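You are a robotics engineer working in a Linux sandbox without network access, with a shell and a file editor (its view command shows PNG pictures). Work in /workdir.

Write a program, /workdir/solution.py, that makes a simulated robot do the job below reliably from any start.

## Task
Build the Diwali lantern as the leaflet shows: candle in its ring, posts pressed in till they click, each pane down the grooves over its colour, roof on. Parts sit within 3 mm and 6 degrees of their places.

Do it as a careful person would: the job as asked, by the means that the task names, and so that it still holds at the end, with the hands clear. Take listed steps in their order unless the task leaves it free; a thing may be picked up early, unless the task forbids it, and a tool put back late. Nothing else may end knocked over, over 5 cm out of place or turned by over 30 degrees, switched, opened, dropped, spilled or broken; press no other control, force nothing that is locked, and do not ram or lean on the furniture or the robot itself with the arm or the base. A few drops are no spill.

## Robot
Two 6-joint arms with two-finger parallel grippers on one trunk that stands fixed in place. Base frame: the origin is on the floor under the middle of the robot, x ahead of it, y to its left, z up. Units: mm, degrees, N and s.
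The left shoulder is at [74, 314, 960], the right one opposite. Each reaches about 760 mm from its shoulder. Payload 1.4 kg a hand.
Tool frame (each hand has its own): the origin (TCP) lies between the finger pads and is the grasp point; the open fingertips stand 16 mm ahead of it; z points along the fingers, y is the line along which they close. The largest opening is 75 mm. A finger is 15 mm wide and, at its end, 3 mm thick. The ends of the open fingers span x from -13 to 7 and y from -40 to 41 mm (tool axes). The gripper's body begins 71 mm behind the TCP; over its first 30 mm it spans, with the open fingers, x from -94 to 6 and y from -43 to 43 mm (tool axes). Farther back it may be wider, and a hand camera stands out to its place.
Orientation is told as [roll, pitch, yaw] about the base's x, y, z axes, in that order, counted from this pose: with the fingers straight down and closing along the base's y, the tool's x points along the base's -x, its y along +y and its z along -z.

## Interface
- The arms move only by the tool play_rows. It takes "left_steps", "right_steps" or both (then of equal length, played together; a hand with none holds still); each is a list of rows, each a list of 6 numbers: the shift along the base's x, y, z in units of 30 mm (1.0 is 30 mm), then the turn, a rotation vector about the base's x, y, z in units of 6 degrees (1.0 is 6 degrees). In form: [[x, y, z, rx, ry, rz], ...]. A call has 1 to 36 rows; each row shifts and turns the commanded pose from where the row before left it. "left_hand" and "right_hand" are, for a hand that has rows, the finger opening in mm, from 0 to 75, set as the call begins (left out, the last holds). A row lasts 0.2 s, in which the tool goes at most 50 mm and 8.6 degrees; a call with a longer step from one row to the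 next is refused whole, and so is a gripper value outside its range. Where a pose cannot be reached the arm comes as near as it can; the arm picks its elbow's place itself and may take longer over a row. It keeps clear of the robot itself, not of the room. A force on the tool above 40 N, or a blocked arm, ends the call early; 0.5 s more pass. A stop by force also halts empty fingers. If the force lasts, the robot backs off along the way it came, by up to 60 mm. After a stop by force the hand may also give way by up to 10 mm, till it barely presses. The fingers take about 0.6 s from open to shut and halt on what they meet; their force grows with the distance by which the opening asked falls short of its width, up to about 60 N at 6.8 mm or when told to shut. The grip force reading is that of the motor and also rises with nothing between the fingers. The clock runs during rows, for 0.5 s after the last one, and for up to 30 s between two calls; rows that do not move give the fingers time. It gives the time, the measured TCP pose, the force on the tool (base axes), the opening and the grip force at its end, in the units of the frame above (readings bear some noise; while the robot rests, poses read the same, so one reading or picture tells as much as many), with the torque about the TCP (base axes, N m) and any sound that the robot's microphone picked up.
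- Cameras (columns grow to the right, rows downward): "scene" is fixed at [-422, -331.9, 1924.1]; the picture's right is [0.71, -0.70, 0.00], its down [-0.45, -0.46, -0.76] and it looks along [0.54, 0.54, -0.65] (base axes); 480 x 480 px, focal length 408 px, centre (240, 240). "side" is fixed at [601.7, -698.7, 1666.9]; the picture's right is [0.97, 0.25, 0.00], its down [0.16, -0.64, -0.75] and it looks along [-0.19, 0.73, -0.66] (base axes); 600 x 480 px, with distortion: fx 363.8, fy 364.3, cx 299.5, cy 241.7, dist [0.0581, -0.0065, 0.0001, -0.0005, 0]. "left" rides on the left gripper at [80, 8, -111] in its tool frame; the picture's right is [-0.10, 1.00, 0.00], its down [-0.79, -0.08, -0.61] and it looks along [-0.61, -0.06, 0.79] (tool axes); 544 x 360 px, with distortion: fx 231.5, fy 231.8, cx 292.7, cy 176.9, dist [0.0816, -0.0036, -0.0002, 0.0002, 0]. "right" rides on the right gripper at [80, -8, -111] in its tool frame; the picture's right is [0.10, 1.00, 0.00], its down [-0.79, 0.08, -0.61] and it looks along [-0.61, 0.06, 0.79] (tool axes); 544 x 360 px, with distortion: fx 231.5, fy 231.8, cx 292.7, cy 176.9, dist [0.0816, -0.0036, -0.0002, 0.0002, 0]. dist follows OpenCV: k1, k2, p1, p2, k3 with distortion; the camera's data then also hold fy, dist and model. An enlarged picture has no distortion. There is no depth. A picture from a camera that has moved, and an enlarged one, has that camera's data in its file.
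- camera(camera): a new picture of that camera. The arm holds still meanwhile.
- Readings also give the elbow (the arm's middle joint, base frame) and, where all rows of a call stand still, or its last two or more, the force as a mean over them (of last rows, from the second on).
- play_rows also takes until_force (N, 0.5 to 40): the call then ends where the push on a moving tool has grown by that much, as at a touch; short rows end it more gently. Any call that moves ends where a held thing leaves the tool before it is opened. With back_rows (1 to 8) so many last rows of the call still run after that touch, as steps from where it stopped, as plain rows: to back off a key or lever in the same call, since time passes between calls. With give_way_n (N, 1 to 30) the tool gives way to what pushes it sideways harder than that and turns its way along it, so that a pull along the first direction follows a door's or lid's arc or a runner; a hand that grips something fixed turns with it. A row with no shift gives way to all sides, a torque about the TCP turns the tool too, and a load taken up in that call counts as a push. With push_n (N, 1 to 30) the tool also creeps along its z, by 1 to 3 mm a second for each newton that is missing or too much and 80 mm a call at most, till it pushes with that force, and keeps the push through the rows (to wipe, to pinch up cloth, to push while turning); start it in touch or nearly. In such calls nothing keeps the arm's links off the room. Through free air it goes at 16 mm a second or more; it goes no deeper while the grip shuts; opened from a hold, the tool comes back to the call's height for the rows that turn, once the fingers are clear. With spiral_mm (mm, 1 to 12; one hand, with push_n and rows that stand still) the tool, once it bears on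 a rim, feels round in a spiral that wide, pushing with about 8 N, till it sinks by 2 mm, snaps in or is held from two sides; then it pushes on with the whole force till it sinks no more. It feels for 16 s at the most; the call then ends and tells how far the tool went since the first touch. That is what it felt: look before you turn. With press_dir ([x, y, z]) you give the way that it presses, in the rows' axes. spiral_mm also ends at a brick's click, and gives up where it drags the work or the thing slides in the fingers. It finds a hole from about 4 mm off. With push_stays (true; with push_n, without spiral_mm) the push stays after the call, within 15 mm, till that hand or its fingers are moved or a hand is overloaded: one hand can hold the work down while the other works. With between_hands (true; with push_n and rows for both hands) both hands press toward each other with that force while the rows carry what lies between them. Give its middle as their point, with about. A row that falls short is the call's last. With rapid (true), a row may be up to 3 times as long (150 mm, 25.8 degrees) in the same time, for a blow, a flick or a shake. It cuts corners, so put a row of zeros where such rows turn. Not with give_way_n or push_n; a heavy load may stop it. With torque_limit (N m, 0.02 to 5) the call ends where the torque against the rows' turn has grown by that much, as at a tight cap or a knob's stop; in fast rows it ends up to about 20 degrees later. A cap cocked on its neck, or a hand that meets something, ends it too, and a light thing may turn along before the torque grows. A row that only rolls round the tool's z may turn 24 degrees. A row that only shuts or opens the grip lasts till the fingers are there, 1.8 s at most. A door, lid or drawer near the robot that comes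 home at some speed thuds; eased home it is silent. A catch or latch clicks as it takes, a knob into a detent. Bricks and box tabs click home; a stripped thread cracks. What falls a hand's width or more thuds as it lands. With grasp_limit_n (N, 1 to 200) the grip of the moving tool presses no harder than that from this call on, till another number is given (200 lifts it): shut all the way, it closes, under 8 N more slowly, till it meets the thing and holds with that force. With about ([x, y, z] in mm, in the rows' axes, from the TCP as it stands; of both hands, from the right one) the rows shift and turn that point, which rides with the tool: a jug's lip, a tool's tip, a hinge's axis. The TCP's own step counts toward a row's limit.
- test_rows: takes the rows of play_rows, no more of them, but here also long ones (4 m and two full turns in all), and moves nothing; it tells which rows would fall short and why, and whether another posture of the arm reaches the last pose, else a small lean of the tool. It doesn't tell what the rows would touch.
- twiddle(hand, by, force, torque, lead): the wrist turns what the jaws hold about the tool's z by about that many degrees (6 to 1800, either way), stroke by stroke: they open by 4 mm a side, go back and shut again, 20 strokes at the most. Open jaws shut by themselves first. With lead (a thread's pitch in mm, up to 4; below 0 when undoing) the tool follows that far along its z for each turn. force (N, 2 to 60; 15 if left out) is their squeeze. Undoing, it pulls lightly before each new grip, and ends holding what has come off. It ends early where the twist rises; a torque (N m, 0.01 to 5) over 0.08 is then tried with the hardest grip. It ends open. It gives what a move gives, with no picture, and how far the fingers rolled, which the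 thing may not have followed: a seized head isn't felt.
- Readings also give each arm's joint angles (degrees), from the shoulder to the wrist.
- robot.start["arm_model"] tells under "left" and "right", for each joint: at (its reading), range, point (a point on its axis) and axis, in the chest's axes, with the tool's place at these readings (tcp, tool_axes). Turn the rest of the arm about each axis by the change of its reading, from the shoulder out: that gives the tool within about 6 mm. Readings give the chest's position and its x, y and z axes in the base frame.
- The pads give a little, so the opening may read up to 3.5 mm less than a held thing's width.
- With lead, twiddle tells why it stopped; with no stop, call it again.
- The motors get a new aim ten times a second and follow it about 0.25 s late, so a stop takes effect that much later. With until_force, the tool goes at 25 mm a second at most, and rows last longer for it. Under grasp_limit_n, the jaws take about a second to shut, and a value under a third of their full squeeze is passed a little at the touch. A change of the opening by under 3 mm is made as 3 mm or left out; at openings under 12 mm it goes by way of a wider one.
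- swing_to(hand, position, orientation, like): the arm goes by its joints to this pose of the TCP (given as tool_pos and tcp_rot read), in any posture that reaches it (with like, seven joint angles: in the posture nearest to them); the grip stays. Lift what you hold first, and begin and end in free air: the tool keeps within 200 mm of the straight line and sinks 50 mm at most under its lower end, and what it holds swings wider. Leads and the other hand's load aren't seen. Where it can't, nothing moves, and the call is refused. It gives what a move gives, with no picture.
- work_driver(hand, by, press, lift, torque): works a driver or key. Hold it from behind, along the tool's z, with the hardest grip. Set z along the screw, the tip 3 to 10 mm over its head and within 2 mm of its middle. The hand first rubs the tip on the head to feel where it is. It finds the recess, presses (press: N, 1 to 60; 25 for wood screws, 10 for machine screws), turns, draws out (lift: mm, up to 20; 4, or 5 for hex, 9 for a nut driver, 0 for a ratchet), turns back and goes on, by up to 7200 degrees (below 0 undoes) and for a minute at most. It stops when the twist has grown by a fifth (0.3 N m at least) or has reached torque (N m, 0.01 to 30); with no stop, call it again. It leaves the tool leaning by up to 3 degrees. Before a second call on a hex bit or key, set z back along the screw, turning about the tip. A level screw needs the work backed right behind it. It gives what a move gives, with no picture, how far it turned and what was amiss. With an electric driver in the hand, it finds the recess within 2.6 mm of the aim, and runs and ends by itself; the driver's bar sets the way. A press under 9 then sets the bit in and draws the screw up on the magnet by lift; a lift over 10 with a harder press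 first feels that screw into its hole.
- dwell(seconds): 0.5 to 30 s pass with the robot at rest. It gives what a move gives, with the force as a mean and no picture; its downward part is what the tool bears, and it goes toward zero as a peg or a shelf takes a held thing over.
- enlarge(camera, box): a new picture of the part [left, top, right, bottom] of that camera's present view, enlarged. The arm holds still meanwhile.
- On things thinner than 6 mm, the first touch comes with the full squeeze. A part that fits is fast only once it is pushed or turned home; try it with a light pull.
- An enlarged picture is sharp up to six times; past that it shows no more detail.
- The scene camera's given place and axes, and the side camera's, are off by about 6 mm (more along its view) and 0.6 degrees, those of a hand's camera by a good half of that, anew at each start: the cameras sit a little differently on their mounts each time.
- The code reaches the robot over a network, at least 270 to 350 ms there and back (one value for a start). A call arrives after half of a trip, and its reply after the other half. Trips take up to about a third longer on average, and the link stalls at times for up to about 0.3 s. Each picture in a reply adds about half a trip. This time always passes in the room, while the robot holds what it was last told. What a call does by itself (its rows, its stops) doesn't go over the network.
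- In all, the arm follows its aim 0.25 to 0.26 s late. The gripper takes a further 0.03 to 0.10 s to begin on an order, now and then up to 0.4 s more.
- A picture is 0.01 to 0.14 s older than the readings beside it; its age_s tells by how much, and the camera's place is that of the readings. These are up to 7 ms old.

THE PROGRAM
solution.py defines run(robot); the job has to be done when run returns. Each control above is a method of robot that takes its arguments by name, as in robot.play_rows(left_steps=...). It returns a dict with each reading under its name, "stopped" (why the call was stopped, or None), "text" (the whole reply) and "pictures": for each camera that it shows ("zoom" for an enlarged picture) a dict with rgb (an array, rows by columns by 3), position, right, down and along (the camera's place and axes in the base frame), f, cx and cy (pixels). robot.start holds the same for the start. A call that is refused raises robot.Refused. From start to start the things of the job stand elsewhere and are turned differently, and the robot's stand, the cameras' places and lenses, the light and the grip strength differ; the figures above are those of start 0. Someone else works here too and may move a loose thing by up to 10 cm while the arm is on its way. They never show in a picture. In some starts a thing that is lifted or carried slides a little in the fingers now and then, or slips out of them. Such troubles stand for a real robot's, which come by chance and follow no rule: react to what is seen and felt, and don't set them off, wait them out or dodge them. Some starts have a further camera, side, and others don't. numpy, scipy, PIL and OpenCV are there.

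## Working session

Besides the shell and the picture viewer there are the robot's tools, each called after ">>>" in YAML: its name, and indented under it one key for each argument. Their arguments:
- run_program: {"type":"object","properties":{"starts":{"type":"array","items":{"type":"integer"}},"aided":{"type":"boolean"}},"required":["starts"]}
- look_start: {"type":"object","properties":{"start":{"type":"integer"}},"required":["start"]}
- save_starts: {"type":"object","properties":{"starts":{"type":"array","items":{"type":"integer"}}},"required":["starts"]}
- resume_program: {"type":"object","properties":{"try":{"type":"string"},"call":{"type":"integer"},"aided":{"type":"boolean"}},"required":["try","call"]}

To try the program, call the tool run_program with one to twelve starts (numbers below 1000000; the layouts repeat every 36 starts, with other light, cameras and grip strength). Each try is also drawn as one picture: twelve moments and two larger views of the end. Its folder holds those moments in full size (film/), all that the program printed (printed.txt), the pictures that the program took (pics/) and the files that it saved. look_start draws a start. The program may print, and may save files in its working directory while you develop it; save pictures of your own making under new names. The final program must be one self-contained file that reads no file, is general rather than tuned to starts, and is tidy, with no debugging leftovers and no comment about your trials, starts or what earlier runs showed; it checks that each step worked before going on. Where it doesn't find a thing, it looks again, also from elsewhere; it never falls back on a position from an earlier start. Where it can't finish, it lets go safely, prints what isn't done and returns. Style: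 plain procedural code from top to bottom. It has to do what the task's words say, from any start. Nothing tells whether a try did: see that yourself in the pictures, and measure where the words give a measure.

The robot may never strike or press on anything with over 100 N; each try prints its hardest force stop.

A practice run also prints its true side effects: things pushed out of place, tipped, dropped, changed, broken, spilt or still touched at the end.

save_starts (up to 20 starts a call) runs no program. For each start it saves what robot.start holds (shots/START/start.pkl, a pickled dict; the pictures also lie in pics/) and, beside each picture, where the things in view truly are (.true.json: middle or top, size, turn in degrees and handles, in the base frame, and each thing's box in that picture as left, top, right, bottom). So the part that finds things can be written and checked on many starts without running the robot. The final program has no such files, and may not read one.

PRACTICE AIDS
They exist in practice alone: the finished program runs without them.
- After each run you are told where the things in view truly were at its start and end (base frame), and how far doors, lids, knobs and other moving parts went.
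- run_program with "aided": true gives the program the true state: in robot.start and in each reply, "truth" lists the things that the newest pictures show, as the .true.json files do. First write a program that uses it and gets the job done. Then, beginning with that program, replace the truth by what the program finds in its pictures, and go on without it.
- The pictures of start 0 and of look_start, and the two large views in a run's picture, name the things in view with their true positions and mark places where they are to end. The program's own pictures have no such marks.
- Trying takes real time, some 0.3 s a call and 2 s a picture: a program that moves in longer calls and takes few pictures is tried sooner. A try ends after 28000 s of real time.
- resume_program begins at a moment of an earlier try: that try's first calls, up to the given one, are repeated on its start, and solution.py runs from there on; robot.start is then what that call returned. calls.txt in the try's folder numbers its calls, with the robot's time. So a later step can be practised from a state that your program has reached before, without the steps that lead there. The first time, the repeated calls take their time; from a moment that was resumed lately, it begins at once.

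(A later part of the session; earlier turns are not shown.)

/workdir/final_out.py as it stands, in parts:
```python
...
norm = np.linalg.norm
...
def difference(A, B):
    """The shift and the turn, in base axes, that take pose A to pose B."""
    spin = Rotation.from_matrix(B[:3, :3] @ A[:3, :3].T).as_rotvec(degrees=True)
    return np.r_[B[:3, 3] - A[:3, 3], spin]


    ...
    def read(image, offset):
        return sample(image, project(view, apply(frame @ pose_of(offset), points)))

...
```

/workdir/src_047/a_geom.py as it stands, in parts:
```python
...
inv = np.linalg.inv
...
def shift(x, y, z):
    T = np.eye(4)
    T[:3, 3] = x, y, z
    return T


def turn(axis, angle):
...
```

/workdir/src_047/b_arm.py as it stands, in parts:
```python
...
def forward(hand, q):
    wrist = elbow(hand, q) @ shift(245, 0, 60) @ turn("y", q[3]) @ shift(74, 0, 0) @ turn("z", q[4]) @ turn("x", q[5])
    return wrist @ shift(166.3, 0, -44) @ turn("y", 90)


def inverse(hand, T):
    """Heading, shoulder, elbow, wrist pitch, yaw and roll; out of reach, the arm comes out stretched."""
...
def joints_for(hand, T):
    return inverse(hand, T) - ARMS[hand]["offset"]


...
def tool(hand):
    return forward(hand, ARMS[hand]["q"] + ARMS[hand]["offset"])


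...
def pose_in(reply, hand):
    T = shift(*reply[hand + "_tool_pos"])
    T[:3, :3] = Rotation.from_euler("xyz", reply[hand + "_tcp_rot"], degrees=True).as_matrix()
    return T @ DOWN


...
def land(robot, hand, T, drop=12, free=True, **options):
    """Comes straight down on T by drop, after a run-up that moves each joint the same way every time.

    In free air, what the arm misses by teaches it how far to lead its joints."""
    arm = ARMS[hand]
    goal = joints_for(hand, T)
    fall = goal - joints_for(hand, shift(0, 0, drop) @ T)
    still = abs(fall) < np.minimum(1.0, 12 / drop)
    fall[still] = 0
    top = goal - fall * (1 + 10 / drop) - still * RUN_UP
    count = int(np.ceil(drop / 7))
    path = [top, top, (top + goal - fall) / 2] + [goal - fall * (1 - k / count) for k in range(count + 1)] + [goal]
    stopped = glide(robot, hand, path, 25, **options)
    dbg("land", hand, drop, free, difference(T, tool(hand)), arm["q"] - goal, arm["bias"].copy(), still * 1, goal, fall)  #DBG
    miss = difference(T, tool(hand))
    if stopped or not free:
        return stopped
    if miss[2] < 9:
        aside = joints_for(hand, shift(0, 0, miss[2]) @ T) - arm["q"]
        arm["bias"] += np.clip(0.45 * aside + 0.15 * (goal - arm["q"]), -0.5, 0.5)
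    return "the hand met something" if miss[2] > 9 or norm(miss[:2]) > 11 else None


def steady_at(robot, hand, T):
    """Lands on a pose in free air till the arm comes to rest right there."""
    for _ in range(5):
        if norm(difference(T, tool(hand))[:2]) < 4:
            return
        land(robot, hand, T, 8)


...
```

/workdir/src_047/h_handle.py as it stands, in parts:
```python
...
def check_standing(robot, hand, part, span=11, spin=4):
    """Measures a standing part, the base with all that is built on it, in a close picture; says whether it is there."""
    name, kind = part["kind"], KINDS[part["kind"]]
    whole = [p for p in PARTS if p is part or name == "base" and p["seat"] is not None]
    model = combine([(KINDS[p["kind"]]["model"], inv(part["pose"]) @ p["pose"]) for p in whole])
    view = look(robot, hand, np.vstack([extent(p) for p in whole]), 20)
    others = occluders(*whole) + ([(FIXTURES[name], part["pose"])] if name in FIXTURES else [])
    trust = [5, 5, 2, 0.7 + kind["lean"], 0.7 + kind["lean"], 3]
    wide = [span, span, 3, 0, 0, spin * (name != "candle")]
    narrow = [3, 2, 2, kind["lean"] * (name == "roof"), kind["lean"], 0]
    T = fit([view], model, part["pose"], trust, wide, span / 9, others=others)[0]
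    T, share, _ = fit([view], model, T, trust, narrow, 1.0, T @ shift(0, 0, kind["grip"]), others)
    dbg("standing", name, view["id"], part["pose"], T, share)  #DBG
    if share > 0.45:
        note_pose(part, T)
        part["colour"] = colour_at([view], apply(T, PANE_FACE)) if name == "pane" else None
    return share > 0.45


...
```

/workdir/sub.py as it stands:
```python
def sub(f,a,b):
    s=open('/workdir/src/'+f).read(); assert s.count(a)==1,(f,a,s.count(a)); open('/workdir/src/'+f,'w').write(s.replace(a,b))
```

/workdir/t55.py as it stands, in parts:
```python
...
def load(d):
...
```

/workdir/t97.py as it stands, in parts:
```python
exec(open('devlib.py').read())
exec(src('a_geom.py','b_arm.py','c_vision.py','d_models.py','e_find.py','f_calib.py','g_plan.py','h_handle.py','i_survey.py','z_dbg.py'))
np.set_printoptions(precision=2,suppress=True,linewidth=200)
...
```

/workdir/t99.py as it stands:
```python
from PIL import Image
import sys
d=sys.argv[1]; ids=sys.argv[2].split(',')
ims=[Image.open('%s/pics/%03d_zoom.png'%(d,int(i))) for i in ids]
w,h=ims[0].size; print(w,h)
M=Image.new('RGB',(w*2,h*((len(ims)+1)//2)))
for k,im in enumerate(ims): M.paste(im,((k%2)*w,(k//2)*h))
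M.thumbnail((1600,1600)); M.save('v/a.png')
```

```bash
cd /workdir; python show.py 048_start159 plan,land,fused,entry,retry,play 415 470 | cut -c1-260
```

```text
416 play right t751 [505.6 -62.2 974.3] F [-1.  -0.9  1. ] w 56.0 None []
416 land right 8 True [ 0.1 -0.5 -0.7 -0.2  0.   0.1] [-0.   0.1  0.  -0.  -0.1 -0.2] [ 0.2 -0.6  0.8 -0.7 -0.2 -0.7] [1 1 0 0 1 1] [ 27.9  42.9 -42.7  67.9  -0.6   7. ] [ 0.   0.   3.3 -2.5  0.   0. ]
418 fused pane [  0.1  -2.9 120.5  -0.5   0.4  -0.5] [0.3 0.1 0.3 0.2 0.2 0.3]
419 play right t756 [503.  -60.6 970.8] F [ 0.8 -0.2  0.5] w 56.0 None []
419 land right 8 True [-1.1 -0.1 -4.  -0.2  0.6  0. ] [0.  0.4 0.1 0.1 0.1 0. ] [ 0.2 -0.6  0.9 -0.8 -0.1 -0.6] [1 1 0 0 1 1] [ 28.   42.1 -41.2  66.9  -0.1   6.5] [ 0.   0.   3.2 -2.4  0.   0. ]
421 fused pane [ -2.2   0.1 116.8   0.1   0.6  -0.1] [0.2 0.1 0.3 0.2 0.2 0.3]
422 play right t760 [503.5 -59.6 970.9] F [0.3 0.9 0.6] w 56.0 None []
422 land right 8 True [-0.7  0.6 -4.   0.   0.1 -0.2] [ 0.1 -0.3  1.4 -1.  -0.1  0.3] [ 0.2 -1.   1.4 -1.3 -0.2 -0.6] [1 1 0 0 1 1] [ 28.   42.3 -41.6  67.1  -0.1   6.5] [ 0.   0.   3.2 -2.5  0.   0. ]
424 fused pane [ -0.9   0.9 117.3   0.1   0.2  -0.2] [0.2 0.1 0.3 0.2 0.2 0.3]
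425 play right t764 [505.1 -60.1 973.5] F [ 0.5  0.8 -0.2] w 56.0 None []
425 land right 8 True [ 0.8 -0.1 -1.1 -0.2 -0.1 -0.2] [ 0.   0.1  0.  -0.2 -0.3  0.1] [ 0.1 -0.9  1.2 -1.2 -0.1 -0.8] [1 1 0 0 1 1] [ 28.   42.1 -41.1  66.7  -0.2   6.5] [ 0.   0.   3.2 -2.4  0.   0. ]
427 fused pane [ -0.4  -0.9 121.5  -0.2  -0.6   0.4] [0.3 0.1 0.4 0.2 0.2 0.3]
428 play right t768 [503.8 -59.6 950.2] F [4.4 2.4 1.7] w 56.0 None []
428 entry pane -0.86 [-1.6 -0.6 98.1  0.  -0.3  0.5]
429 play right t770 [504.  -61.1 899.5] F [-4.2 -2.2 -0.5] w 56.0 None []
430 play right t771 [503.6 -61.2 898.5] F [ 0.7 -0.1  0. ] w 56.0 None []
431 play right t773 [503.8 -60.7 897.7] F [0.2 1.5 0.3] w 75.0 None []
432 play right t774 [503.6 -59.  920.6] F [-2.8 -1.4 -2. ] w 75.0 None []
433 play right t776 [505.6 -58.  928.1] F [ 2.7  2.1 -0.7] w 75.0 None []
434 plan pane 14.52 right 35 0
435 play right t779 [ 653.3 -291.5  891.5] F [-2.5  0.6 -0.3] w 75.0 None []
437 play right t783 [ 655.2 -286.9  842.6] F [ 0.9 -0.2  0.8] w 75.0 None []
437 land right 42 True [ 0.9  0.4  2.2  0.1 -0.4  0.2] [ 0.  -0.2  0.1 -0.2  0.1 -0.1] [ 0.1 -1.1  1.4 -1.2  0.1 -0.8] [1 0 0 0 1 1] [  0.7  57.7 -35.3  35.2   1.2   2.9] [ 0.   1.2  7.4 -8.6  0.   0. ]
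438 play right t786 [ 655.9 -286.5  841. ] F [-3.7  0.1 -0.2] w 56.0 None []
439 play right t787 [ 654.9 -285.8  867.6] F [-0.1  0.7 -1.7] w 56.0 None []
440 play right t789 [ 615.6 -286.6  985. ] F [ 3.  -0.2 -0.3] w 56.0 None []
442 play left t792 [ 261.9   36.6 1024. ] F [ 0.4  1.5 -1.1] w 75.0 None []
443 play right t796 [457.7 -25.2 990.3] F [-0.2  1.3 -0.8] w 56.0 None []
445 play right t799 [458.7 -27.3 971. ] F [0.4 0.  0.7] w 56.0 None []
445 land right 8 True [-0.3 -1.7 -2.  -0.7 -0.2 -0.1] [ 0.1 -0.2  0.6 -0.2 -0.7 -0. ] [ 0.1 -1.   1.2 -0.9 -0.  -0.7] [1 1 0 0 1 1] [ 28.1  34.5 -26.7  63.1  30.1 -47.3] [ 0.   0.   2.3 -2.   0.   0. ]
447 fused pane [ -2.1  -3.4 116.8  -0.3   1.1  -1.2] [0.2 0.2 0.2 0.3 0.3 0.3]
448 play right t804 [455.3 -26.1 973.9] F [ 0.1  0.2 -0.6] w 56.0 None []
448 land right 8 True [-0.6  0.5 -1.3 -0.1 -0.5 -0.2] [ 0.2 -0.6  1.3 -1.2 -0.4  0.3] [ 0.1 -0.9  1.1 -1.   0.4 -0.7] [1 1 0 0 1 1] [ 27.9  33.8 -26.   63.4  30.9 -48.3] [ 0.   0.   2.3 -2.   0.   0. ]
450 fused pane [  0.4   0.1 119.7  -0.5  -0.2  -0.1] [0.2 0.2 0.2 0.3 0.3 0.3]
451 play right t807 [455.1 -25.9 955.7] F [4.1 0.8 0.7] w 56.0 None []
451 entry pane 2.58 [ -1.   -0.  101.6   0.1  -0.3  -0.2]
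452 play right t809 [454.7 -25.9 899.2] F [0.  0.2 0.7] w 56.0 None []
453 play right t810 [454.8 -26.  899.2] F [0.7 0.4 0. ] w 56.0 None []
454 play right t812 [454.4 -25.6 899.1] F [0.3 0.2 0.1] w 75.0 None []
455 play right t814 [453.3 -23.8 922.6] F [-2.2 -0.3 -1.8] w 75.0 None []
456 play right t815 [453.8 -23.5 927.1] F [ 0.1  0.  -0.8] w 75.0 None []
457 plan roof 14.74 right 20 300
458 play right t822 [ 492.4 -487.9  855.2] F [-1.1  0.9  0.9] w 55.0 None []
460 play right t825 [ 496.8 -496.1  856.6] F [0.6 0.4 1.2] w 55.0 None []
462 play right t829 [ 495.8 -495.7  817.1] F [-0.6  0.1 -0.1] w 55.0 None []
462 land right 32 True [ 0.2  0.1  1.4  0.6 -0.2  0.2] [-0.2 -0.1 -0.3  0.4  0.8 -0.2] [-0.1 -0.5  0.6 -0.5  0.7 -0.9] [1 0 0 0 1 1] [-24.1  44.4  -9.4  39.3  -6.1  24.5] [ 0.   2.4  3.4 -5.8  0.   0. ]
463 play right t831 [ 496.1 -495.2  815.9] F [-1.5  1.   1.6] w 21.0 None []
464 play right t833 [ 493.4 -493.3  843.7] F [-1.1  1.4 -2.4] w 21.0 None []
465 play right t834 [ 494.7 -493.2  961. ] F [ 2.2 -1.8  1.1] w 21.0 None []
467 play left t837 [ 355.4  101.3 1028. ] F [-2.1  0.5 -2. ] w 75.0 None []
468 play right t841 [ 443.8  -81.2 1011.2] F [ 2.1  0.6 -0.8] w 21.0 None []
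470 play right t844 [444.8 -84.  950.9] F [-0.5  0.1  0.1] w 21.0 None []
470 land right 8 True [-2.4 -0.8 -3.7 -0.3  1.   0.1] [-0.   0.4  0.1  0.5  0.2  0. ] [ 0.1 -0.6  0.7 -0.6  0.2 -0.8] [1 1 0 0 1 1] [ 28.5  30.3 -18.5  61.5   0.9   6.8] [ 0.   0.   2.  -1.9  0.   0. ]
```

```bash
cd /workdir; tail -135 runs/047_start159/calls.txt | awk '{printf "%s:%s:%s ", $1,$2,substr($4,1,1)}'; echo; ls runs/047_start159/pics/*.png | tail -32 | xargs -n1 basename | tr '\n' ' '; ls runs/047_start159 runs/047_start159/film; for f in $(ls runs/047_start159/pics/*.json | tail -32); do echo $(basename $f) $(cut -c1-60 $f); done
```

```text
509:944.1:p 510:944.4:e 511:944.9:e 512:947.8:p 513:950.0:p 514:951.2:p 515:953.2:p 516:954.7:p 517:955.8:p 518:956.1:e 519:961.2:p 520:961.5:e 521:964.9:p 522:967.7:p 523:969.1:p 524:970.8:p 525:971.1:e 526:974.1:p 527:976.7:p 528:977.0:e 529:979.8:p 530:980.2:e 531:980.7:e 532:984.2:p 533:984.5:e 534:985.0:e 535:988.5:p 536:988.9:e 537:989.4:e 538:991.9:p 539:994.3:p 540:995.5:p 541:997.5:p 542:999.0:p 543:1000.0:p 544:1000.3:e 545:1003.5:p 546:1006.4:p 547:1009.2:p 548:1012.0:p 549:1014.9:p 550:1017.8:p 551:1018.1:e 552:1021.4:p 553:1023.2:p 554:1025.1:p 555:1029.5:p 556:1031.8:p 557:1035.2:p 558:1038.5:p 559:1038.8:e 560:1043.1:p 561:1043.4:e 562:1046.8:p 563:1049.6:p 564:1051.0:p 565:1052.8:p 566:1053.1:e 567:1057.5:p 568:1060.3:p 569:1060.6:e 570:1063.5:p 571:1063.8:e 572:1064.3:e 573:1067.8:p 574:1068.2:e 575:1068.6:e 576:1072.2:p 577:1072.7:e 578:1073.2:e 579:1075.7:p 580:1078.2:p 581:1079.4:p 582:1081.4:p 583:1082.8:p 584:1083.9:p 585:1084.2:e 586:1088.0:p 587:1090.9:p 588:1093.7:p 589:1094.0:e 590:1097.5:p 591:1099.3:p 592:1101.2:p 593:1105.2:p 594:1107.4:p 595:1111.0:p 596:1114.3:p 597:1114.6:e 598:1119.2:p 599:1119.5:e 600:1122.9:p 601:1124.7:p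 602:1126.6:p 603:1127.6:p 604:1129.8:p 605:1133.4:p 606:1136.7:p 607:1137.0:e 608:1141.5:p 609:1141.8:e 610:1145.1:p 611:1146.9:p 612:1148.7:p 613:1149.8:p 614:1152.0:p 615:1155.6:p 616:1158.9:p 617:1159.2:e 618:1163.6:p 619:1163.9:e 620:1167.3:p 621:1169.1:p 622:1170.9:p 623:1172.0:p 624:1174.0:p 625:1177.6:p 626:1180.9:p 627:1181.2:e 628:1185.8:p 629:1186.2:e 630:1189.5:p 631:1191.3:p 632:1193.1:p 633:1194.1:p 634:1196.3:p 635:1200.0:p 636:1203.2:p 637:1203.5:e 638:1208.1:p 639:1208.3:e 640:1211.7:p 641:1212.8:p 642:1215.0:p 643:1218.6:p 
577_zoom.png 580_zoom.png 582_zoom.png 583_zoom.png 585_zoom.png 586_zoom.png 588_zoom.png 589_zoom.png 596_zoom.png 604_zoom.png 612_zoom.png 614_zoom.png 619_zoom.png 623_zoom.png 625_zoom.png 626_zoom.png 628_zoom.png 629_zoom.png 631_zoom.png 632_zoom.png 639_zoom.png 643_zoom.png 651_zoom.png 654_zoom.png 662_zoom.png 664_zoom.png 672_zoom.png 674_zoom.png 683_zoom.png 685_zoom.png 693_zoom.png 695_zoom.png runs/047_start159:
calls.txt
film
film.png
pics
printed.txt
solution.py

runs/047_start159/film:
00_0s.png
01_40s.png
02_79s.png
03_126s.png
04_185s.png
05_259s.png
06_376s.png
07_557s.png
08_772s.png
09_907s.png
10_1060s.png
11_1219s.png
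577_zoom.json {"position": [424.6, -298.2, 1053.0], "right": [-0.0667, 0.9
580_zoom.json {"position": [384.7, -54.5, 1061.0], "right": [0.5223, 0.851
582_zoom.json {"position": [385.3, -55.6, 1036.9], "right": [0.5275, 0.848
583_zoom.json {"position": [394.8, 266.4, 1100.8], "right": [0.9662, 0.257
585_zoom.json {"position": [385.5, -53.7, 1039.5], "right": [0.5375, 0.842
586_zoom.json {"position": [394.9, 266.4, 1100.8], "right": [0.9662, 0.257
588_zoom.json {"position": [385.0, -54.3, 1037.7], "right": [0.5366, 0.843
589_zoom.json {"position": [395.0, 266.4, 1100.9], "right": [0.9662, 0.257
596_zoom.json {"position": [385.6, -52.8, 995.0], "right": [0.5369, 0.8433
604_zoom.json {"position": [478.3, -292.8, 968.7], "right": [-0.0641, 0.99
612_zoom.json {"position": [313.9, -162.0, 1058.8], "right": [-0.5333, 0.8
614_zoom.json {"position": [477.2, -293.8, 968.5], "right": [-0.0541, 0.99
619_zoom.json {"position": [437.8, -294.4, 1064.8], "right": [-0.0564, 0.9
623_zoom.json {"position": [385.6, -121.1, 1071.0], "right": [-0.4676, 0.8
625_zoom.json {"position": [383.0, -122.0, 1050.4], "right": [-0.4642, 0.8
626_zoom.json {"position": [331.8, 240.1, 1070.1], "right": [0.8658, 0.5,
628_zoom.json {"position": [382.9, -121.0, 1051.0], "right": [-0.4632, 0.8
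629_zoom.json {"position": [332.0, 239.9, 1070.1], "right": [0.8661, 0.499
631_zoom.json {"position": [385.8, -117.3, 1051.4], "right": [-0.4614, 0.8
632_zoom.json {"position": [332.2, 239.8, 1070.2], "right": [0.8662, 0.499
639_zoom.json {"position": [384.7, -117.0, 999.0], "right": [-0.4627, 0.88
643_zoom.json {"position": [518.2, -293.4, 941.6], "right": [-0.0664, 0.99
651_zoom.json {"position": [315.0, -161.4, 1056.5], "right": [-0.5377, 0.8
654_zoom.json {"position": [518.8, -294.8, 945.8], "right": [-0.0571, 0.99
662_zoom.json {"position": [318.1, -163.8, 1055.0], "right": [-0.5314, 0.8
664_zoom.json {"position": [512.8, -295.0, 933.4], "right": [-0.0588, 0.99
672_zoom.json {"position": [316.6, -161.9, 1055.4], "right": [-0.5358, 0.8
674_zoom.json {"position": [518.0, -297.0, 942.5], "right": [-0.0549, 0.99
683_zoom.json {"position": [316.0, -161.8, 1055.9], "right": [-0.5361, 0.8
685_zoom.json {"position": [520.1, -295.5, 947.8], "right": [-0.0553, 0.99
693_zoom.json {"position": [317.7, -162.3, 1057.5], "right": [-0.5325, 0.8
695_zoom.json {"position": [514.1, -296.7, 931.5], "right": [-0.0537, 0.99
```

```bash
cd /workdir; python t99.py runs/047_start159 604,614,643,654,664,695; cat runs/047_start159/pics/{604,614,643,654,664,674,685,695}_zoom.json | tr '}' '\n'
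```

```text
544 358
{"position": [478.3, -292.8, 968.7], "right": [-0.0641, 0.998, -0.0002], "down": [0.4882, 0.0315, 0.8722], "along": [0.8704, 0.0557, -0.4891], "f": 570.8, "cx": 258.5, "cy": 421.5, "age_s": 0.026
{"position": [477.2, -293.8, 968.5], "right": [-0.0541, 0.9985, 0.0], "down": [0.4909, 0.0267, 0.8708], "along": [0.8695, 0.0471, -0.4917], "f": 575.9, "cx": 251.2, "cy": 421.4, "age_s": 0.05
{"position": [518.2, -293.4, 941.6], "right": [-0.0664, 0.9978, -0.0068], "down": [0.336, 0.0288, 0.9414], "along": [0.9395, 0.0603, -0.3372], "f": 511.4, "cx": 258.9, "cy": 376.9, "age_s": 0.038
{"position": [518.8, -294.8, 945.8], "right": [-0.0571, 0.9983, -0.0125], "down": [0.3369, 0.0311, 0.941], "along": [0.9399, 0.0494, -0.3381], "f": 523.4, "cx": 248.0, "cy": 385.8, "age_s": 0.048
{"position": [512.8, -295.0, 933.4], "right": [-0.0588, 0.9981, -0.0177], "down": [0.2387, 0.0313, 0.9706], "along": [0.9693, 0.0529, -0.24], "f": 540.6, "cx": 244.9, "cy": 399.5, "age_s": 0.05
{"position": [518.0, -297.0, 942.5], "right": [-0.0549, 0.9985, -0.0126], "down": [0.3314, 0.0301, 0.943], "along": [0.9419, 0.0475, -0.3325], "f": 525.7, "cx": 246.8, "cy": 387.8, "age_s": 0.025
{"position": [520.1, -295.5, 947.8], "right": [-0.0553, 0.9984, -0.0118], "down": [0.3293, 0.0295, 0.9438], "along": [0.9426, 0.0483, -0.3304], "f": 527.8, "cx": 247.7, "cy": 388.6, "age_s": 0.049
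{"position": [514.1, -296.7, 931.5], "right": [-0.0537, 0.9985, -0.0164], "down": [0.2459, 0.0291, 0.9689], "along": [0.9678, 0.048, -0.2471], "f": 529.8, "cx": 244.4, "cy": 390.6, "age_s": 0.021
```

View /workdir/v/a.png

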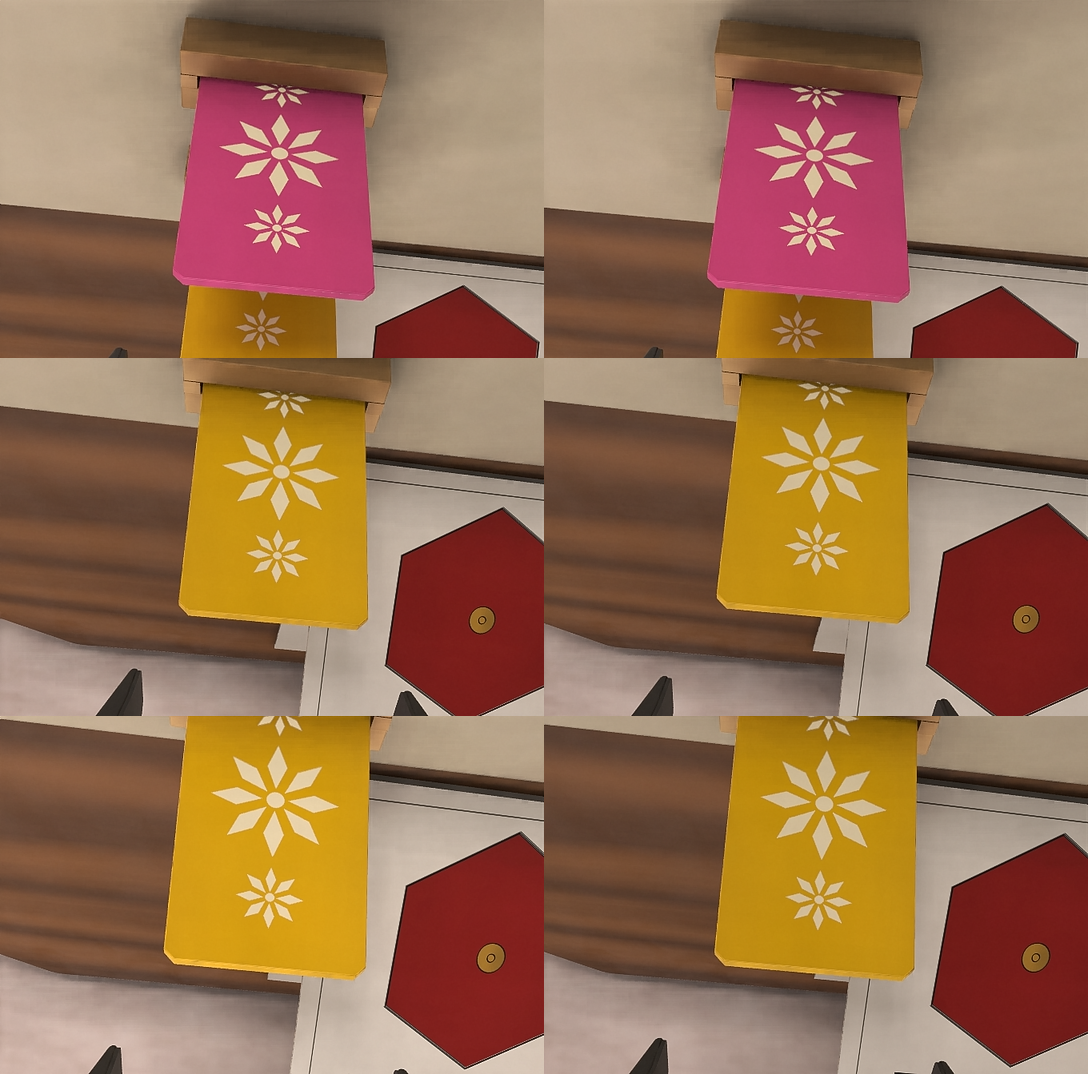

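```bash
cd /workdir; cat > solution.py <<'E'
import numpy as np
def show(tag,r):
    print(tag,r['right_tool_pos'],r['right_tcp_rot'],r['right_ft_force'],r.get('right_joint angles'),r['right_grip_width'],r.get('stopped'))
def run(robot):
    show('start',robot.start); print(robot.start['text'][:600])
    robot.camera(camera='right'); robot.camera(camera='scene')
    for k in range(4):
        show('down',robot.play_rows(right_steps=[[0,0,-4/30,0,0,0],[0]*6,[0]*6]))
    robot.camera(camera='right')
E
```

```text
(no output)
```

>>> resume_program:
  try: "047_start159"
  call: 640

```text
start 159: the program ran to its end; ended at 1219 s after 7 calls; force stops 1, the hardest at 43 N; side effects: none; picture: runs/049_start159/film.png
truly, at the start (base frame, mm): lantern base middle [488.0, -95.0, 764.0], turned 131.0 degrees; battery candle middle [489.0, 218.0, 784.0], turned 178.0 degrees; pink lantern pane middle [396.0, -286.0, 807.0], turned -90.0 degrees; yellow lantern pane middle [496.0, -286.0, 807.0], turned -90.0 degrees; green lantern pane middle [546.0, -286.0, 807.0], turned -90.0 degrees; pink lantern pane middle [596.0, -286.0, 807.0], turned -90.0 degrees; yellow lantern pane middle [646.0, -286.0, 807.0], turned -90.0 degrees; green lantern pane middle [446.0, -286.0, 807.0], turned -90.0 degrees; lantern roof middle [485.0, -492.0, 790.0], turned 73.0 degrees; lantern post middle [451.0, 49.0, 818.0], turned -90.0 degrees; lantern post middle [521.0, 49.0, 818.0], turned -90.0 degrees; lantern post middle [591.0, 49.0, 818.0], turned -90.0 degrees; lantern post middle [451.0, 109.0, 818.0], turned -90.0 degrees; lantern post middle [521.0, 109.0, 818.0], turned -90.0 degrees; lantern post middle [591.0, 109.0, 818.0], turned -90.0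 degrees; teacloth middle [545.0, 383.0, 768.0], its own corners [[512.0, 368.0, 745.0], [581.0, 312.0, 746.0], [625.0, 452.0, 746.0], [455.0, 435.0, 746.0]], 29% lying open
truly, at the end (base frame, mm): lantern base middle [437.0, -83.0, 764.0], turned 144.0 degrees; battery candle middle [438.0, -83.0, 798.0], turned 142.0 degrees; pink lantern pane middle [382.0, -109.0, 821.0], turned -66.0 degrees; yellow lantern pane middle [431.0, -143.0, 821.0], turned -6.0 degrees; green lantern pane middle [486.0, -119.0, 821.0], turned -126.0 degrees; pink lantern pane middle [492.0, -58.0, 821.0], turned -66.0 degrees; yellow lantern pane middle [646.0, -286.0, 807.0], turned -90.0 degrees; green lantern pane middle [388.0, -48.0, 821.0], turned -125.0 degrees; lantern roof middle [485.0, -492.0, 790.0], turned 73.0 degrees; lantern post middle [507.0, -90.0, 818.0], turned -96.0 degrees; lantern post middle [478.0, -26.0, 818.0], turned -96.0 degrees; lantern post middle [408.0, -19.0, 818.0], turned -96.0 degrees; lantern post middle [466.0, -147.0, 818.0], turned -35.0 degrees; lantern post middle [396.0, -140.0, 818.0], turned -93.0 degrees; lantern post middle [367.0, -76.0, 818.0], turned -95.0 degrees; cream parts board middle [521.0, -121.0, 759.0], turned -90.0 degrees
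start [644.7, -286.9, 844.9] [3.3, -37.9, -2.8] [-0.8, 0.3, 0.3] [0.7, 51.7, 0.0, 66.4, 24.0, 88.8, 2.8] 75.0 None
time_s: 1211.7
left_tool_pos: [285.2, 425.7, 1001.2]
left_tcp_rot: [1.0, -9.6, 29.8]
left_ft_force: [0.4, 0.5, -0.4]
left_moment: [0.0, 0.0, 0.02]
left_grip_width: 75.0
left_grasp_force: 0.1
left_joint angles: [-28.6, -2.1, 0.0, 101.0, 71.6, 91.2, 1.2]
left_elbow: [69.1, 304.9, 1224.0]
right_tool_pos: [644.7, -286.9, 844.9]
right_tcp_rot: [3.3, -37.9, -2.8]
right_ft_force: [-0.8, 0.3, 0.3]
right_moment: [-0.05, 0.02, -0.04]
right_grip_width: 75.0
right_grasp_force: 0.0
right_joint angles: [0.7, 51.7, 0.0, 66.4, 24.0, 88.8, 2.8]
right_elbow: [287.0, -297.1, 1124.0]
right joints allow a turn abo
down [644.4, -286.9, 842.1] [3.3, -37.9, -2.8] [0.1, 0.0, 0.9] [0.8, 51.8, 0.0, 66.9, 23.3, 88.8, 2.8] 75.0 None
down [644.1, -287.1, 836.8] [3.3, -37.7, -2.8] [0.2, 0.9, 0.6] [0.7, 52.2, 0.0, 67.3, 22.7, 88.8, 2.8] 75.0 None
down [644.0, -286.8, 833.9] [3.4, -37.9, -2.8] [0.6, -0.1, 1.3] [0.7, 52.3, 0.0, 67.8, 21.9, 88.8, 2.8] 75.0 None
down [643.5, -286.7, 828.9] [3.3, -37.7, -2.8] [-0.7, -0.1, 0.4] [0.8, 52.7, 0.0, 68.3, 21.2, 88.8, 2.8] 75.0 None
```

```bash
cd /workdir; ./mk.sh; cat > t102.py <<'E'
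import json,pickle,glob,numpy as np
exec(''.join(open('src/'+f).read() for f in ['a_geom.py','b_arm.py']))
np.set_printoptions(precision=1,suppress=True,linewidth=200)
mount=shift(80.5, -7.9, -110.6) @ turn("z", 90 - 5.6) @ turn("x", -37.74)
L=pickle.load(open('runs/048_start159/log.pkl','rb'))
off=[l for l in L if l['kind']=='calib'][-1]['a'][0][6:12]; print(off)
for i in (604,614,643,654,664,674,685,695):
    j=json.load(open('runs/047_start159/pics/%d_zoom.json'%i))
    C=shift(*j['position']); C[:3,:3]=np.c_[j['right'],j['down'],j['along']]
    T=C@inv(mount); print(i,T[:3,3],forward('right',inverse('right',T)+off)[:3,3])
T=pose_in({'right_tool_pos':[644.7,-286.9,844.9],'right_tcp_rot':[3.3,-37.9,-2.8]},'right'); print(forward('right',inverse('right',T)+off)[:3,3])
# all landings in logged runs
Z=[]
for d in sorted(glob.glob('runs/04[4568]_*')):
    try: L=pickle.load(open(d+'/log.pkl','rb'))
    except: continue
    ls=[l['a'] for l in L if l['kind']=='land' and l['a'][2]]
    big=np.array([a[3][2] for a in ls if a[1]>20]); small=np.array([a[3][2] for a in ls if a[1]<=20])
    if len(big): print(d[5:],'takes z: max %.1f min %.1f | hovers max %.1f min %.1f'%(big.max(),big.min(),small.max(),small.min()),'bias max',{h:np.abs([a[5] for a in ls if a[0]==h]).max(0).tolist().__repr__() and np.abs([a[5] for a in ls if a[0]==h]).max(0) for h in {a[0] for a in ls}})
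E
python t102.py
```

```text
1952 solution.py
[ 0.6  0.1 -0.  -2.7 -1.8 -2. ]
604 [ 595.7 -285.3  898.5] [ 606.9 -286.1  900.5]
614 [ 594.5 -287.4  897.9] [ 605.7 -288.3  899.9]
643 [ 645.6 -285.2  891.9] [ 656.2 -285.6  895.7]
654 [ 646.3 -288.1  896. ] [ 656.9 -288.5  899.8]
664 [ 644.7 -287.9  896.9] [ 654.7 -288.3  901.8]
674 [ 645.8 -290.6  893.4] [ 656.3 -291.   897.3]
685 [ 648. -289.  899.] [ 658.5 -289.4  902.9]
695 [ 645.7 -290.2  894. ] [ 655.8 -290.7  898.9]
[ 654.8 -287.3  849.7]
044_start51 takes z: max 4.4 min -1.9 | hovers max 6.3 min -6.4 bias max {'left': array([0.4, 1.1, 0.7, 1.6, 0.3, 0.3]), 'right': array([0.2, 0.8, 1.2, 1.3, 0.8, 0.3])}
044_start55 takes z: max 4.5 min -1.7 | hovers max 4.3 min -4.5 bias max {'left': array([0.3, 0.5, 0.8, 1.2, 0.3, 0.2]), 'right': array([0.3, 0.5, 0.9, 0.4, 0.3, 0.3])}
044_start61 takes z: max 6.2 min -2.4 | hovers max 3.1 min -8.4 bias max {'left': array([0.4, 0.5, 0.7, 1.4, 0.3, 0.6]), 'right': array([0.3, 0.7, 1.1, 2.3, 0.9, 0.3])}
044_start62 takes z: max 4.5 min -2.2 | hovers max 4.9 min -5.8 bias max {'left': array([0.5, 0.4, 0.8, 0.5, 0.6, 0.4]), 'right': array([0.2, 0.5, 0.6, 0.6, 0.4, 0.3])}Traceback (most recent call last):
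  File "/workdir/t102.py", line 19, in <module>
    if len(big): print(d[5:],'takes z: max %.1f min %.1f | hovers max %.1f min %.1f'%(big.max(),big.min(),small.max(),small.min()),'bias max',{h:np.abs([a[5] for a in ls if a[0]==h]).max(0).tolist().__repr__() and np.abs([a[5] for a in ls if a[0]==h]).max(0) for h in {a[0] for a in ls}})
                                                                                                          ~~~~~~~~~^^
    return umr_maximum(a, axis, None, out, keepdims, initial, where)
ValueError: zero-size array to reduction operation maximum which has no identity
```

```bash
cd /workdir; python - <<'E'
from sub import sub
sub('b_arm.py','''    if miss[2] < 9:
        aside = joints_for(hand, shift(0, 0, miss[2]) @ T) - arm["q"]
        arm["bias"] += np.clip(0.45 * aside + 0.15 * (goal - arm["q"]), -0.5, 0.5)
''','''    aside = joints_for(hand, shift(0, 0, np.clip(miss[2], -4, 4)) @ T) - arm["q"]
    arm["bias"] += np.clip(0.45 * aside + 0.15 * (goal - arm["q"]), -0.5, 0.5)
''')
sub('b_arm.py','''        if norm(difference(T, tool(hand))[:2]) < 4:
            return
''','''        miss = difference(T, tool(hand))
        if norm(miss[:2]) < 4 and abs(miss[2]) < 6:
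            return
''')
E
sed -n 145,185p src/b_arm.py; python show.py 048_start132 found,retry,standing,place,locate | grep -v "post\|pane\|base" | cut -c1-330;  python show.py 048_start159 plan,entry,spiral,press,seated 60 330 | cut -c1-200
```

```text
    return glide(robot, hand, np.linspace(ARMS[hand]["q"], joints_for(hand, T), 13)[1:], 40)


def land(robot, hand, T, drop=12, free=True, **options):
    """Comes straight down on T by drop, after a run-up that moves each joint the same way every time.

    In free air, what the arm misses by teaches it how far to lead its joints."""
    arm = ARMS[hand]
    goal = joints_for(hand, T)
    fall = goal - joints_for(hand, shift(0, 0, drop) @ T)
    still = abs(fall) < np.minimum(1.0, 12 / drop)
    fall[still] = 0
    top = goal - fall * (1 + 10 / drop) - still * RUN_UP
    count = int(np.ceil(drop / 7))
    path = [top, top, (top + goal - fall) / 2] + [goal - fall * (1 - k / count) for k in range(count + 1)] + [goal]
    stopped = glide(robot, hand, path, 25, **options)
    dbg("land", hand, drop, free, difference(T, tool(hand)), arm["q"] - goal, arm["bias"].copy(), still * 1, goal, fall)  #DBG
    miss = difference(T, tool(hand))
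    if stopped or not free:
        return stopped
    aside = joints_for(hand, shift(0, 0, np.clip(miss[2], -4, 4)) @ T) - arm["q"]
    arm["bias"] += np.clip(0.45 * aside + 0.15 * (goal - arm["q"]), -0.5, 0.5)
    return "the hand met something" if miss[2] > 9 or norm(miss[:2]) > 11 else None


def steady_at(robot, hand, T):
    """Lands on a pose in free air till the arm comes to rest right there."""
    for _ in range(5):
        miss = difference(T, tool(hand))
        if norm(miss[:2]) < 4 and abs(miss[2]) < 6:
            return
        land(robot, hand, T, 8)


def sink(robot, hand, depth, stride=5):
    """Goes on straight down from where a landing has come to rest."""
    depths = np.linspace(0, depth, int(np.ceil(depth / stride)) + 1)[1:]
    return glide(robot, hand, [joints_for(hand, shift(0, 0, -d) @ tool(hand)) for d in depths], 25, steady=True)


def set_fingers(robot, hand, opening, **options):
56 found roof [(np.float64(0.4736231209801852), array([[   0.8,   -0.6,    0. ,  520. ],
       [   0.6,    0.8,    0. , -420. ],
       [   0. ,    0. ,    1. ,  754.5],
       [   0. ,    0. ,    0. ,    1. ]])),
       [  0. ,   1. ,   0. ,  86.6],
       [  0. ,   0. ,   1. , 768.5],
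       [  0. ,   0. ,   0. ,   1. ]]))]
56 found candle [(np.float64(0.7334166504754949), array([[  1. ,   0. ,   0. , 353. ],
       [  0. ,   1. ,   0. , 200. ],
       [  0. ,   0. ,   1. , 754.5],
       [  0. ,   0. ,   0. ,   1. ]]))]
       [   0. ,    1. ,    0. , -279.2],
       [   0. ,    0. ,    1. ,  754.5],
       [   0. ,    0. ,    0. ,    1. ]]))]
73 standing candle 28 P(353.0 200.0 754.5 y0.0 l0.0) P(351.9 199.3 753.8 y-0.1 l0.3) 0.75
89 play left t167 [341.  -78.9 798.7] F [ 0.1 -1.5  1.5] w 36.8 stopped in row 3 (left hand): it sank and bears again, or is held from two sides; the commanded pose is now the measured one []
114 play left t215 [ 378.1 -137.8  845.1] F [-2.9  4.  20.5] w 19.2 None ['heard: snap']
138 play left t257 [411.1 -74.8 849.1] F [-0.6 -0.3 13.7] w 19.2 None ['heard: snap']
168 play left t311 [ 311.5 -138.4  849.6] F [-1.   0.9 14.6] w 19.2 None ['heard: snap']
196 play left t360 [373.2 -16.8 847.6] F [-1.   0.4 19. ] w 19.2 None ['heard: snap']
227 play left t415 [273.3 -82.5 848.8] F [-1.9 -1.2 20.7] w 19.2 None ['heard: snap']
260 play left t474 [304.4 -19.9 850.4] F [-1.7  2.1 20.4] w 19.2 None ['heard: snap']
409 standing roof 148 P(520.0 -420.0 754.5 y40.0 l0.0) P(516.8 -426.8 754.9 y39.9 l0.8) 0.39
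409 retry the roof is not where it was
432 place roof 3.26 P(512.7 -428.1 802.5 y166.2 l3.2)
432 place roof 2.66 P(515.6 -427.6 712.8 y-13.2 l179.0)
432 place roof 2.47 P(474.2 -425.3 752.6 y-112.0 l74.4)
432 place roof 0.76 P(515.0 -425.0 808.3 y30.0 l0.0)
434 locate roof 157 P(509.6 -426.7 756.7 y164.2 l3.5) P(515.8 -427.2 752.1 y-151.8 l0.8) [0.4 0.3 0.3 0.3 0.8 0.8]
436 standing roof 158 P(515.8 -427.2 752.1 y-151.8 l0.8) P(517.1 -427.4 754.2 y-151.9 l0.6) 0.75
62 plan base (25.0, 'right', 5, np.float64(14.03447072561338)) P(500.3 -95.9 765.4 y10.8 l0.0) P(449.6 -83.0 765.4 y24.1 l0.0)
77 plan candle 14.93 left 25 345
100 entry candle 7.78 [ 0.9 -0.   6.8 -0.5  0.1  0.2]
101 play left t179 [447.9 -82.6 793.9] F [0.5 0.4 0.6] w 36.5 stopped in row 3 (left hand): it sank and bears again, or is held from two sides; the commanded pose is now the measured one []
101 spiral candle 2.29 [-0.2 -0.5  1.3 -0.8  0.2  0.1]
106 seated candle 42 P(451.5 -85.4 765.6 y-36.4 l0.0) P(451.1 -86.2 763.7 y23.6 l0.5) 0.69 1 [ 0.5  0.7  0.9  0.   0.  -0. ]
106 plan post 14.36 left 40 240
132 entry post 1.74 [-0.5  0.5  3.7 -0.2  0.  -1.1]
133 press 6 -0.38 
134 play left t235 [ 472.8 -145.6  839. ] F [-4.3  3.8 14.5] w 19.2 None ['heard: snap']
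134 press 12 -3.21 heard: snap
139 seated post 56 P(480.0 -151.1 765.0 y83.4 l0.3) P(450.9 -88.7 760.5 y23.5 l0.8) 0.81 1 [-0.3  0.1  0.8 -0.1 -0.3 -0.3]
139 plan post 14.90 right 20 0
161 entry post -0.79 [-0.2  0.3  1.2  0.   0.2 -0.4]
162 press 6 0.07 
163 press 12 -1.00 
164 play right t294 [514.8 -92.9 843.9] F [-2.5 -2.3 20.4] w 19.4 None ['heard: snap']
164 press 18 -2.79 heard: snap
169 seated post 66 P(520.3 -90.8 766.1 y22.4 l0.8) P(451.2 -87.1 764.4 y23.3 l0.2) 0.68 1 [-0.1 -0.3  0.6 -0.8 -0.1 -1.1]
169 plan post 14.59 left 45 300
190 entry post 4.90 [-0.3 -0.2  6.9 -0.2 -0.2  0.3]
191 press 6 -0.64 
192 press 12 -2.58 
193 play left t353 [ 406.9 -139.2  842.3] F [-4.   2.8 19.7] w 19.2 None ['heard: snap']
193 press 18 -6.22 heard: snap
198 seated post 76 P(411.0 -143.2 766.5 y24.2 l0.4) P(450.3 -88.6 761.1 y23.7 l0.9) 0.76 1 [-0.1 -0.1  0.6  0.3 -0.3  0.1]
198 plan post 14.99 left 25 300
221 entry post -0.59 [-1.  -0.5  1.4  0.1 -0.3 -0.1]
222 press 6 -0.06 
223 press 12 -1.41 
224 play left t414 [487.7 -24.2 842.5] F [-3.3  1.3 19.9] w 19.4 None ['heard: snap']
224 press 18 -3.45 heard: snap
229 seated post 86 P(493.8 -28.6 764.6 y24.0 l0.2) P(451.7 -85.8 763.6 y23.7 l0.4) 0.61 1 [-0.1  0.   0.2  0.2 -0.1  0.2]
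229 plan post 14.57 left 45 300
252 entry post 1.76 [ 0.1 -0.3  3.8  0.1 -0.1 -0.2]
253 press 6 -0.44 
254 press 12 -1.87 
255 play left t471 [377.3 -72.5 844.1] F [-4.1  3.9 21. ] w 19.2 None ['heard: snap']
255 press 18 -5.37 heard: snap
260 seated post 98 P(383.2 -79.1 766.7 y24.2 l0.3) P(451.4 -88.2 762.7 y23.5 l0.6) 0.67 1 [-0.   0.   0.3  0.2 -0.2  0.3]
260 plan post 14.95 left 35 300
283 entry post 3.67 [-0.5  0.8  5.7 -0.3 -0.2  0. ]
284 press 6 -0.48 
285 press 12 -1.57 
286 play left t533 [419.5 -16.7 842.5] F [-4.4  2.1 21. ] w 19.2 None ['heard: snap']
286 press 18 -3.98 heard: snap
291 seated post 108 P(424.8 -22.1 767.0 y23.6 l0.4) P(452.6 -84.0 765.7 y23.6 l0.3) 0.68 1 [-0.4 -0.   0.6  0.1 -0.4 -0.3]
291 plan pane 14.95 right 20 0
315 entry pane 0.91 [-0.3  0.2 99.9  0.   0.   0. ]
321 seated pane 120 P(396.4 -108.1 766.6 y23.6 l0.3) P(452.1 -83.3 765.6 y23.6 l0.3) 0.92 1 [ 0.2 -0.4  1.1 -0.  -0.3 -0.1]
321 plan pane 9.88 right 45 0
```

```bash
cd /workdir; python - <<'E'
from sub import sub
sub('h_handle.py','''spin * (name != "candle")]''','''spin * {"candle": 0, "roof": 4}.get(name, 1)]''')
E
cat t82.py | head -40; sed -n 20,45p src/h_handle.py
```

```text
import sys
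exec(open('devlib.py').read())
exec(src('a_geom.py','b_arm.py','c_vision.py','d_models.py','e_find.py','g_plan.py','z_dbg.py'))
L,V,t=load_run(sys.argv[1])
ids=[int(x) for x in sys.argv[2:]]
ims=[]
for i in ids:
    im=cv2.cvtColor(cv2.imread(V[i]['file']),cv2.COLOR_BGR2RGB); cv2.putText(im,str(i),(5,20),0,.7,(255,255,0),2); ims.append(im)
tile(ims,3)
def extent(part, high=200):
    """Points that span the part up to a height of its own."""
    points = KINDS[part["kind"]]["model"]["samples"][:, :3]
    return apply(part["pose"], points[points[:, 2] < high])


def check_standing(robot, hand, part, span=11, spin=4):
    """Measures a standing part, the base with all that is built on it, in a close picture; says whether it is there."""
    name, kind = part["kind"], KINDS[part["kind"]]
    whole = [p for p in PARTS if p is part or name == "base" and p["seat"] is not None]
    model = combine([(KINDS[p["kind"]]["model"], inv(part["pose"]) @ p["pose"]) for p in whole])
    view = look(robot, hand, np.vstack([extent(p) for p in whole]), 20)
    others = occluders(*whole) + ([(FIXTURES[name], part["pose"])] if name in FIXTURES else [])
    trust = [5, 5, 2, 0.7 + kind["lean"], 0.7 + kind["lean"], 3]
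    wide = [span, span, 3, 0, 0, spin * {"candle": 0, "roof": 4}.get(name, 1)]
    narrow = [3, 2, 2, kind["lean"] * (name == "roof"), kind["lean"], 0]
    T = fit([view], model, part["pose"], trust, wide, span / 9, others=others)[0]
    T, share, _ = fit([view], model, T, trust, narrow, 1.0, T @ shift(0, 0, kind["grip"]), others)
    dbg("standing", name, view["id"], part["pose"], T, share)  #DBG
    if share > 0.45:
        note_pose(part, T)
        part["colour"] = colour_at([view], apply(T, PANE_FACE)) if name == "pane" else None
    return share > 0.45


def check_held(robot, hand, part, view=None):
```

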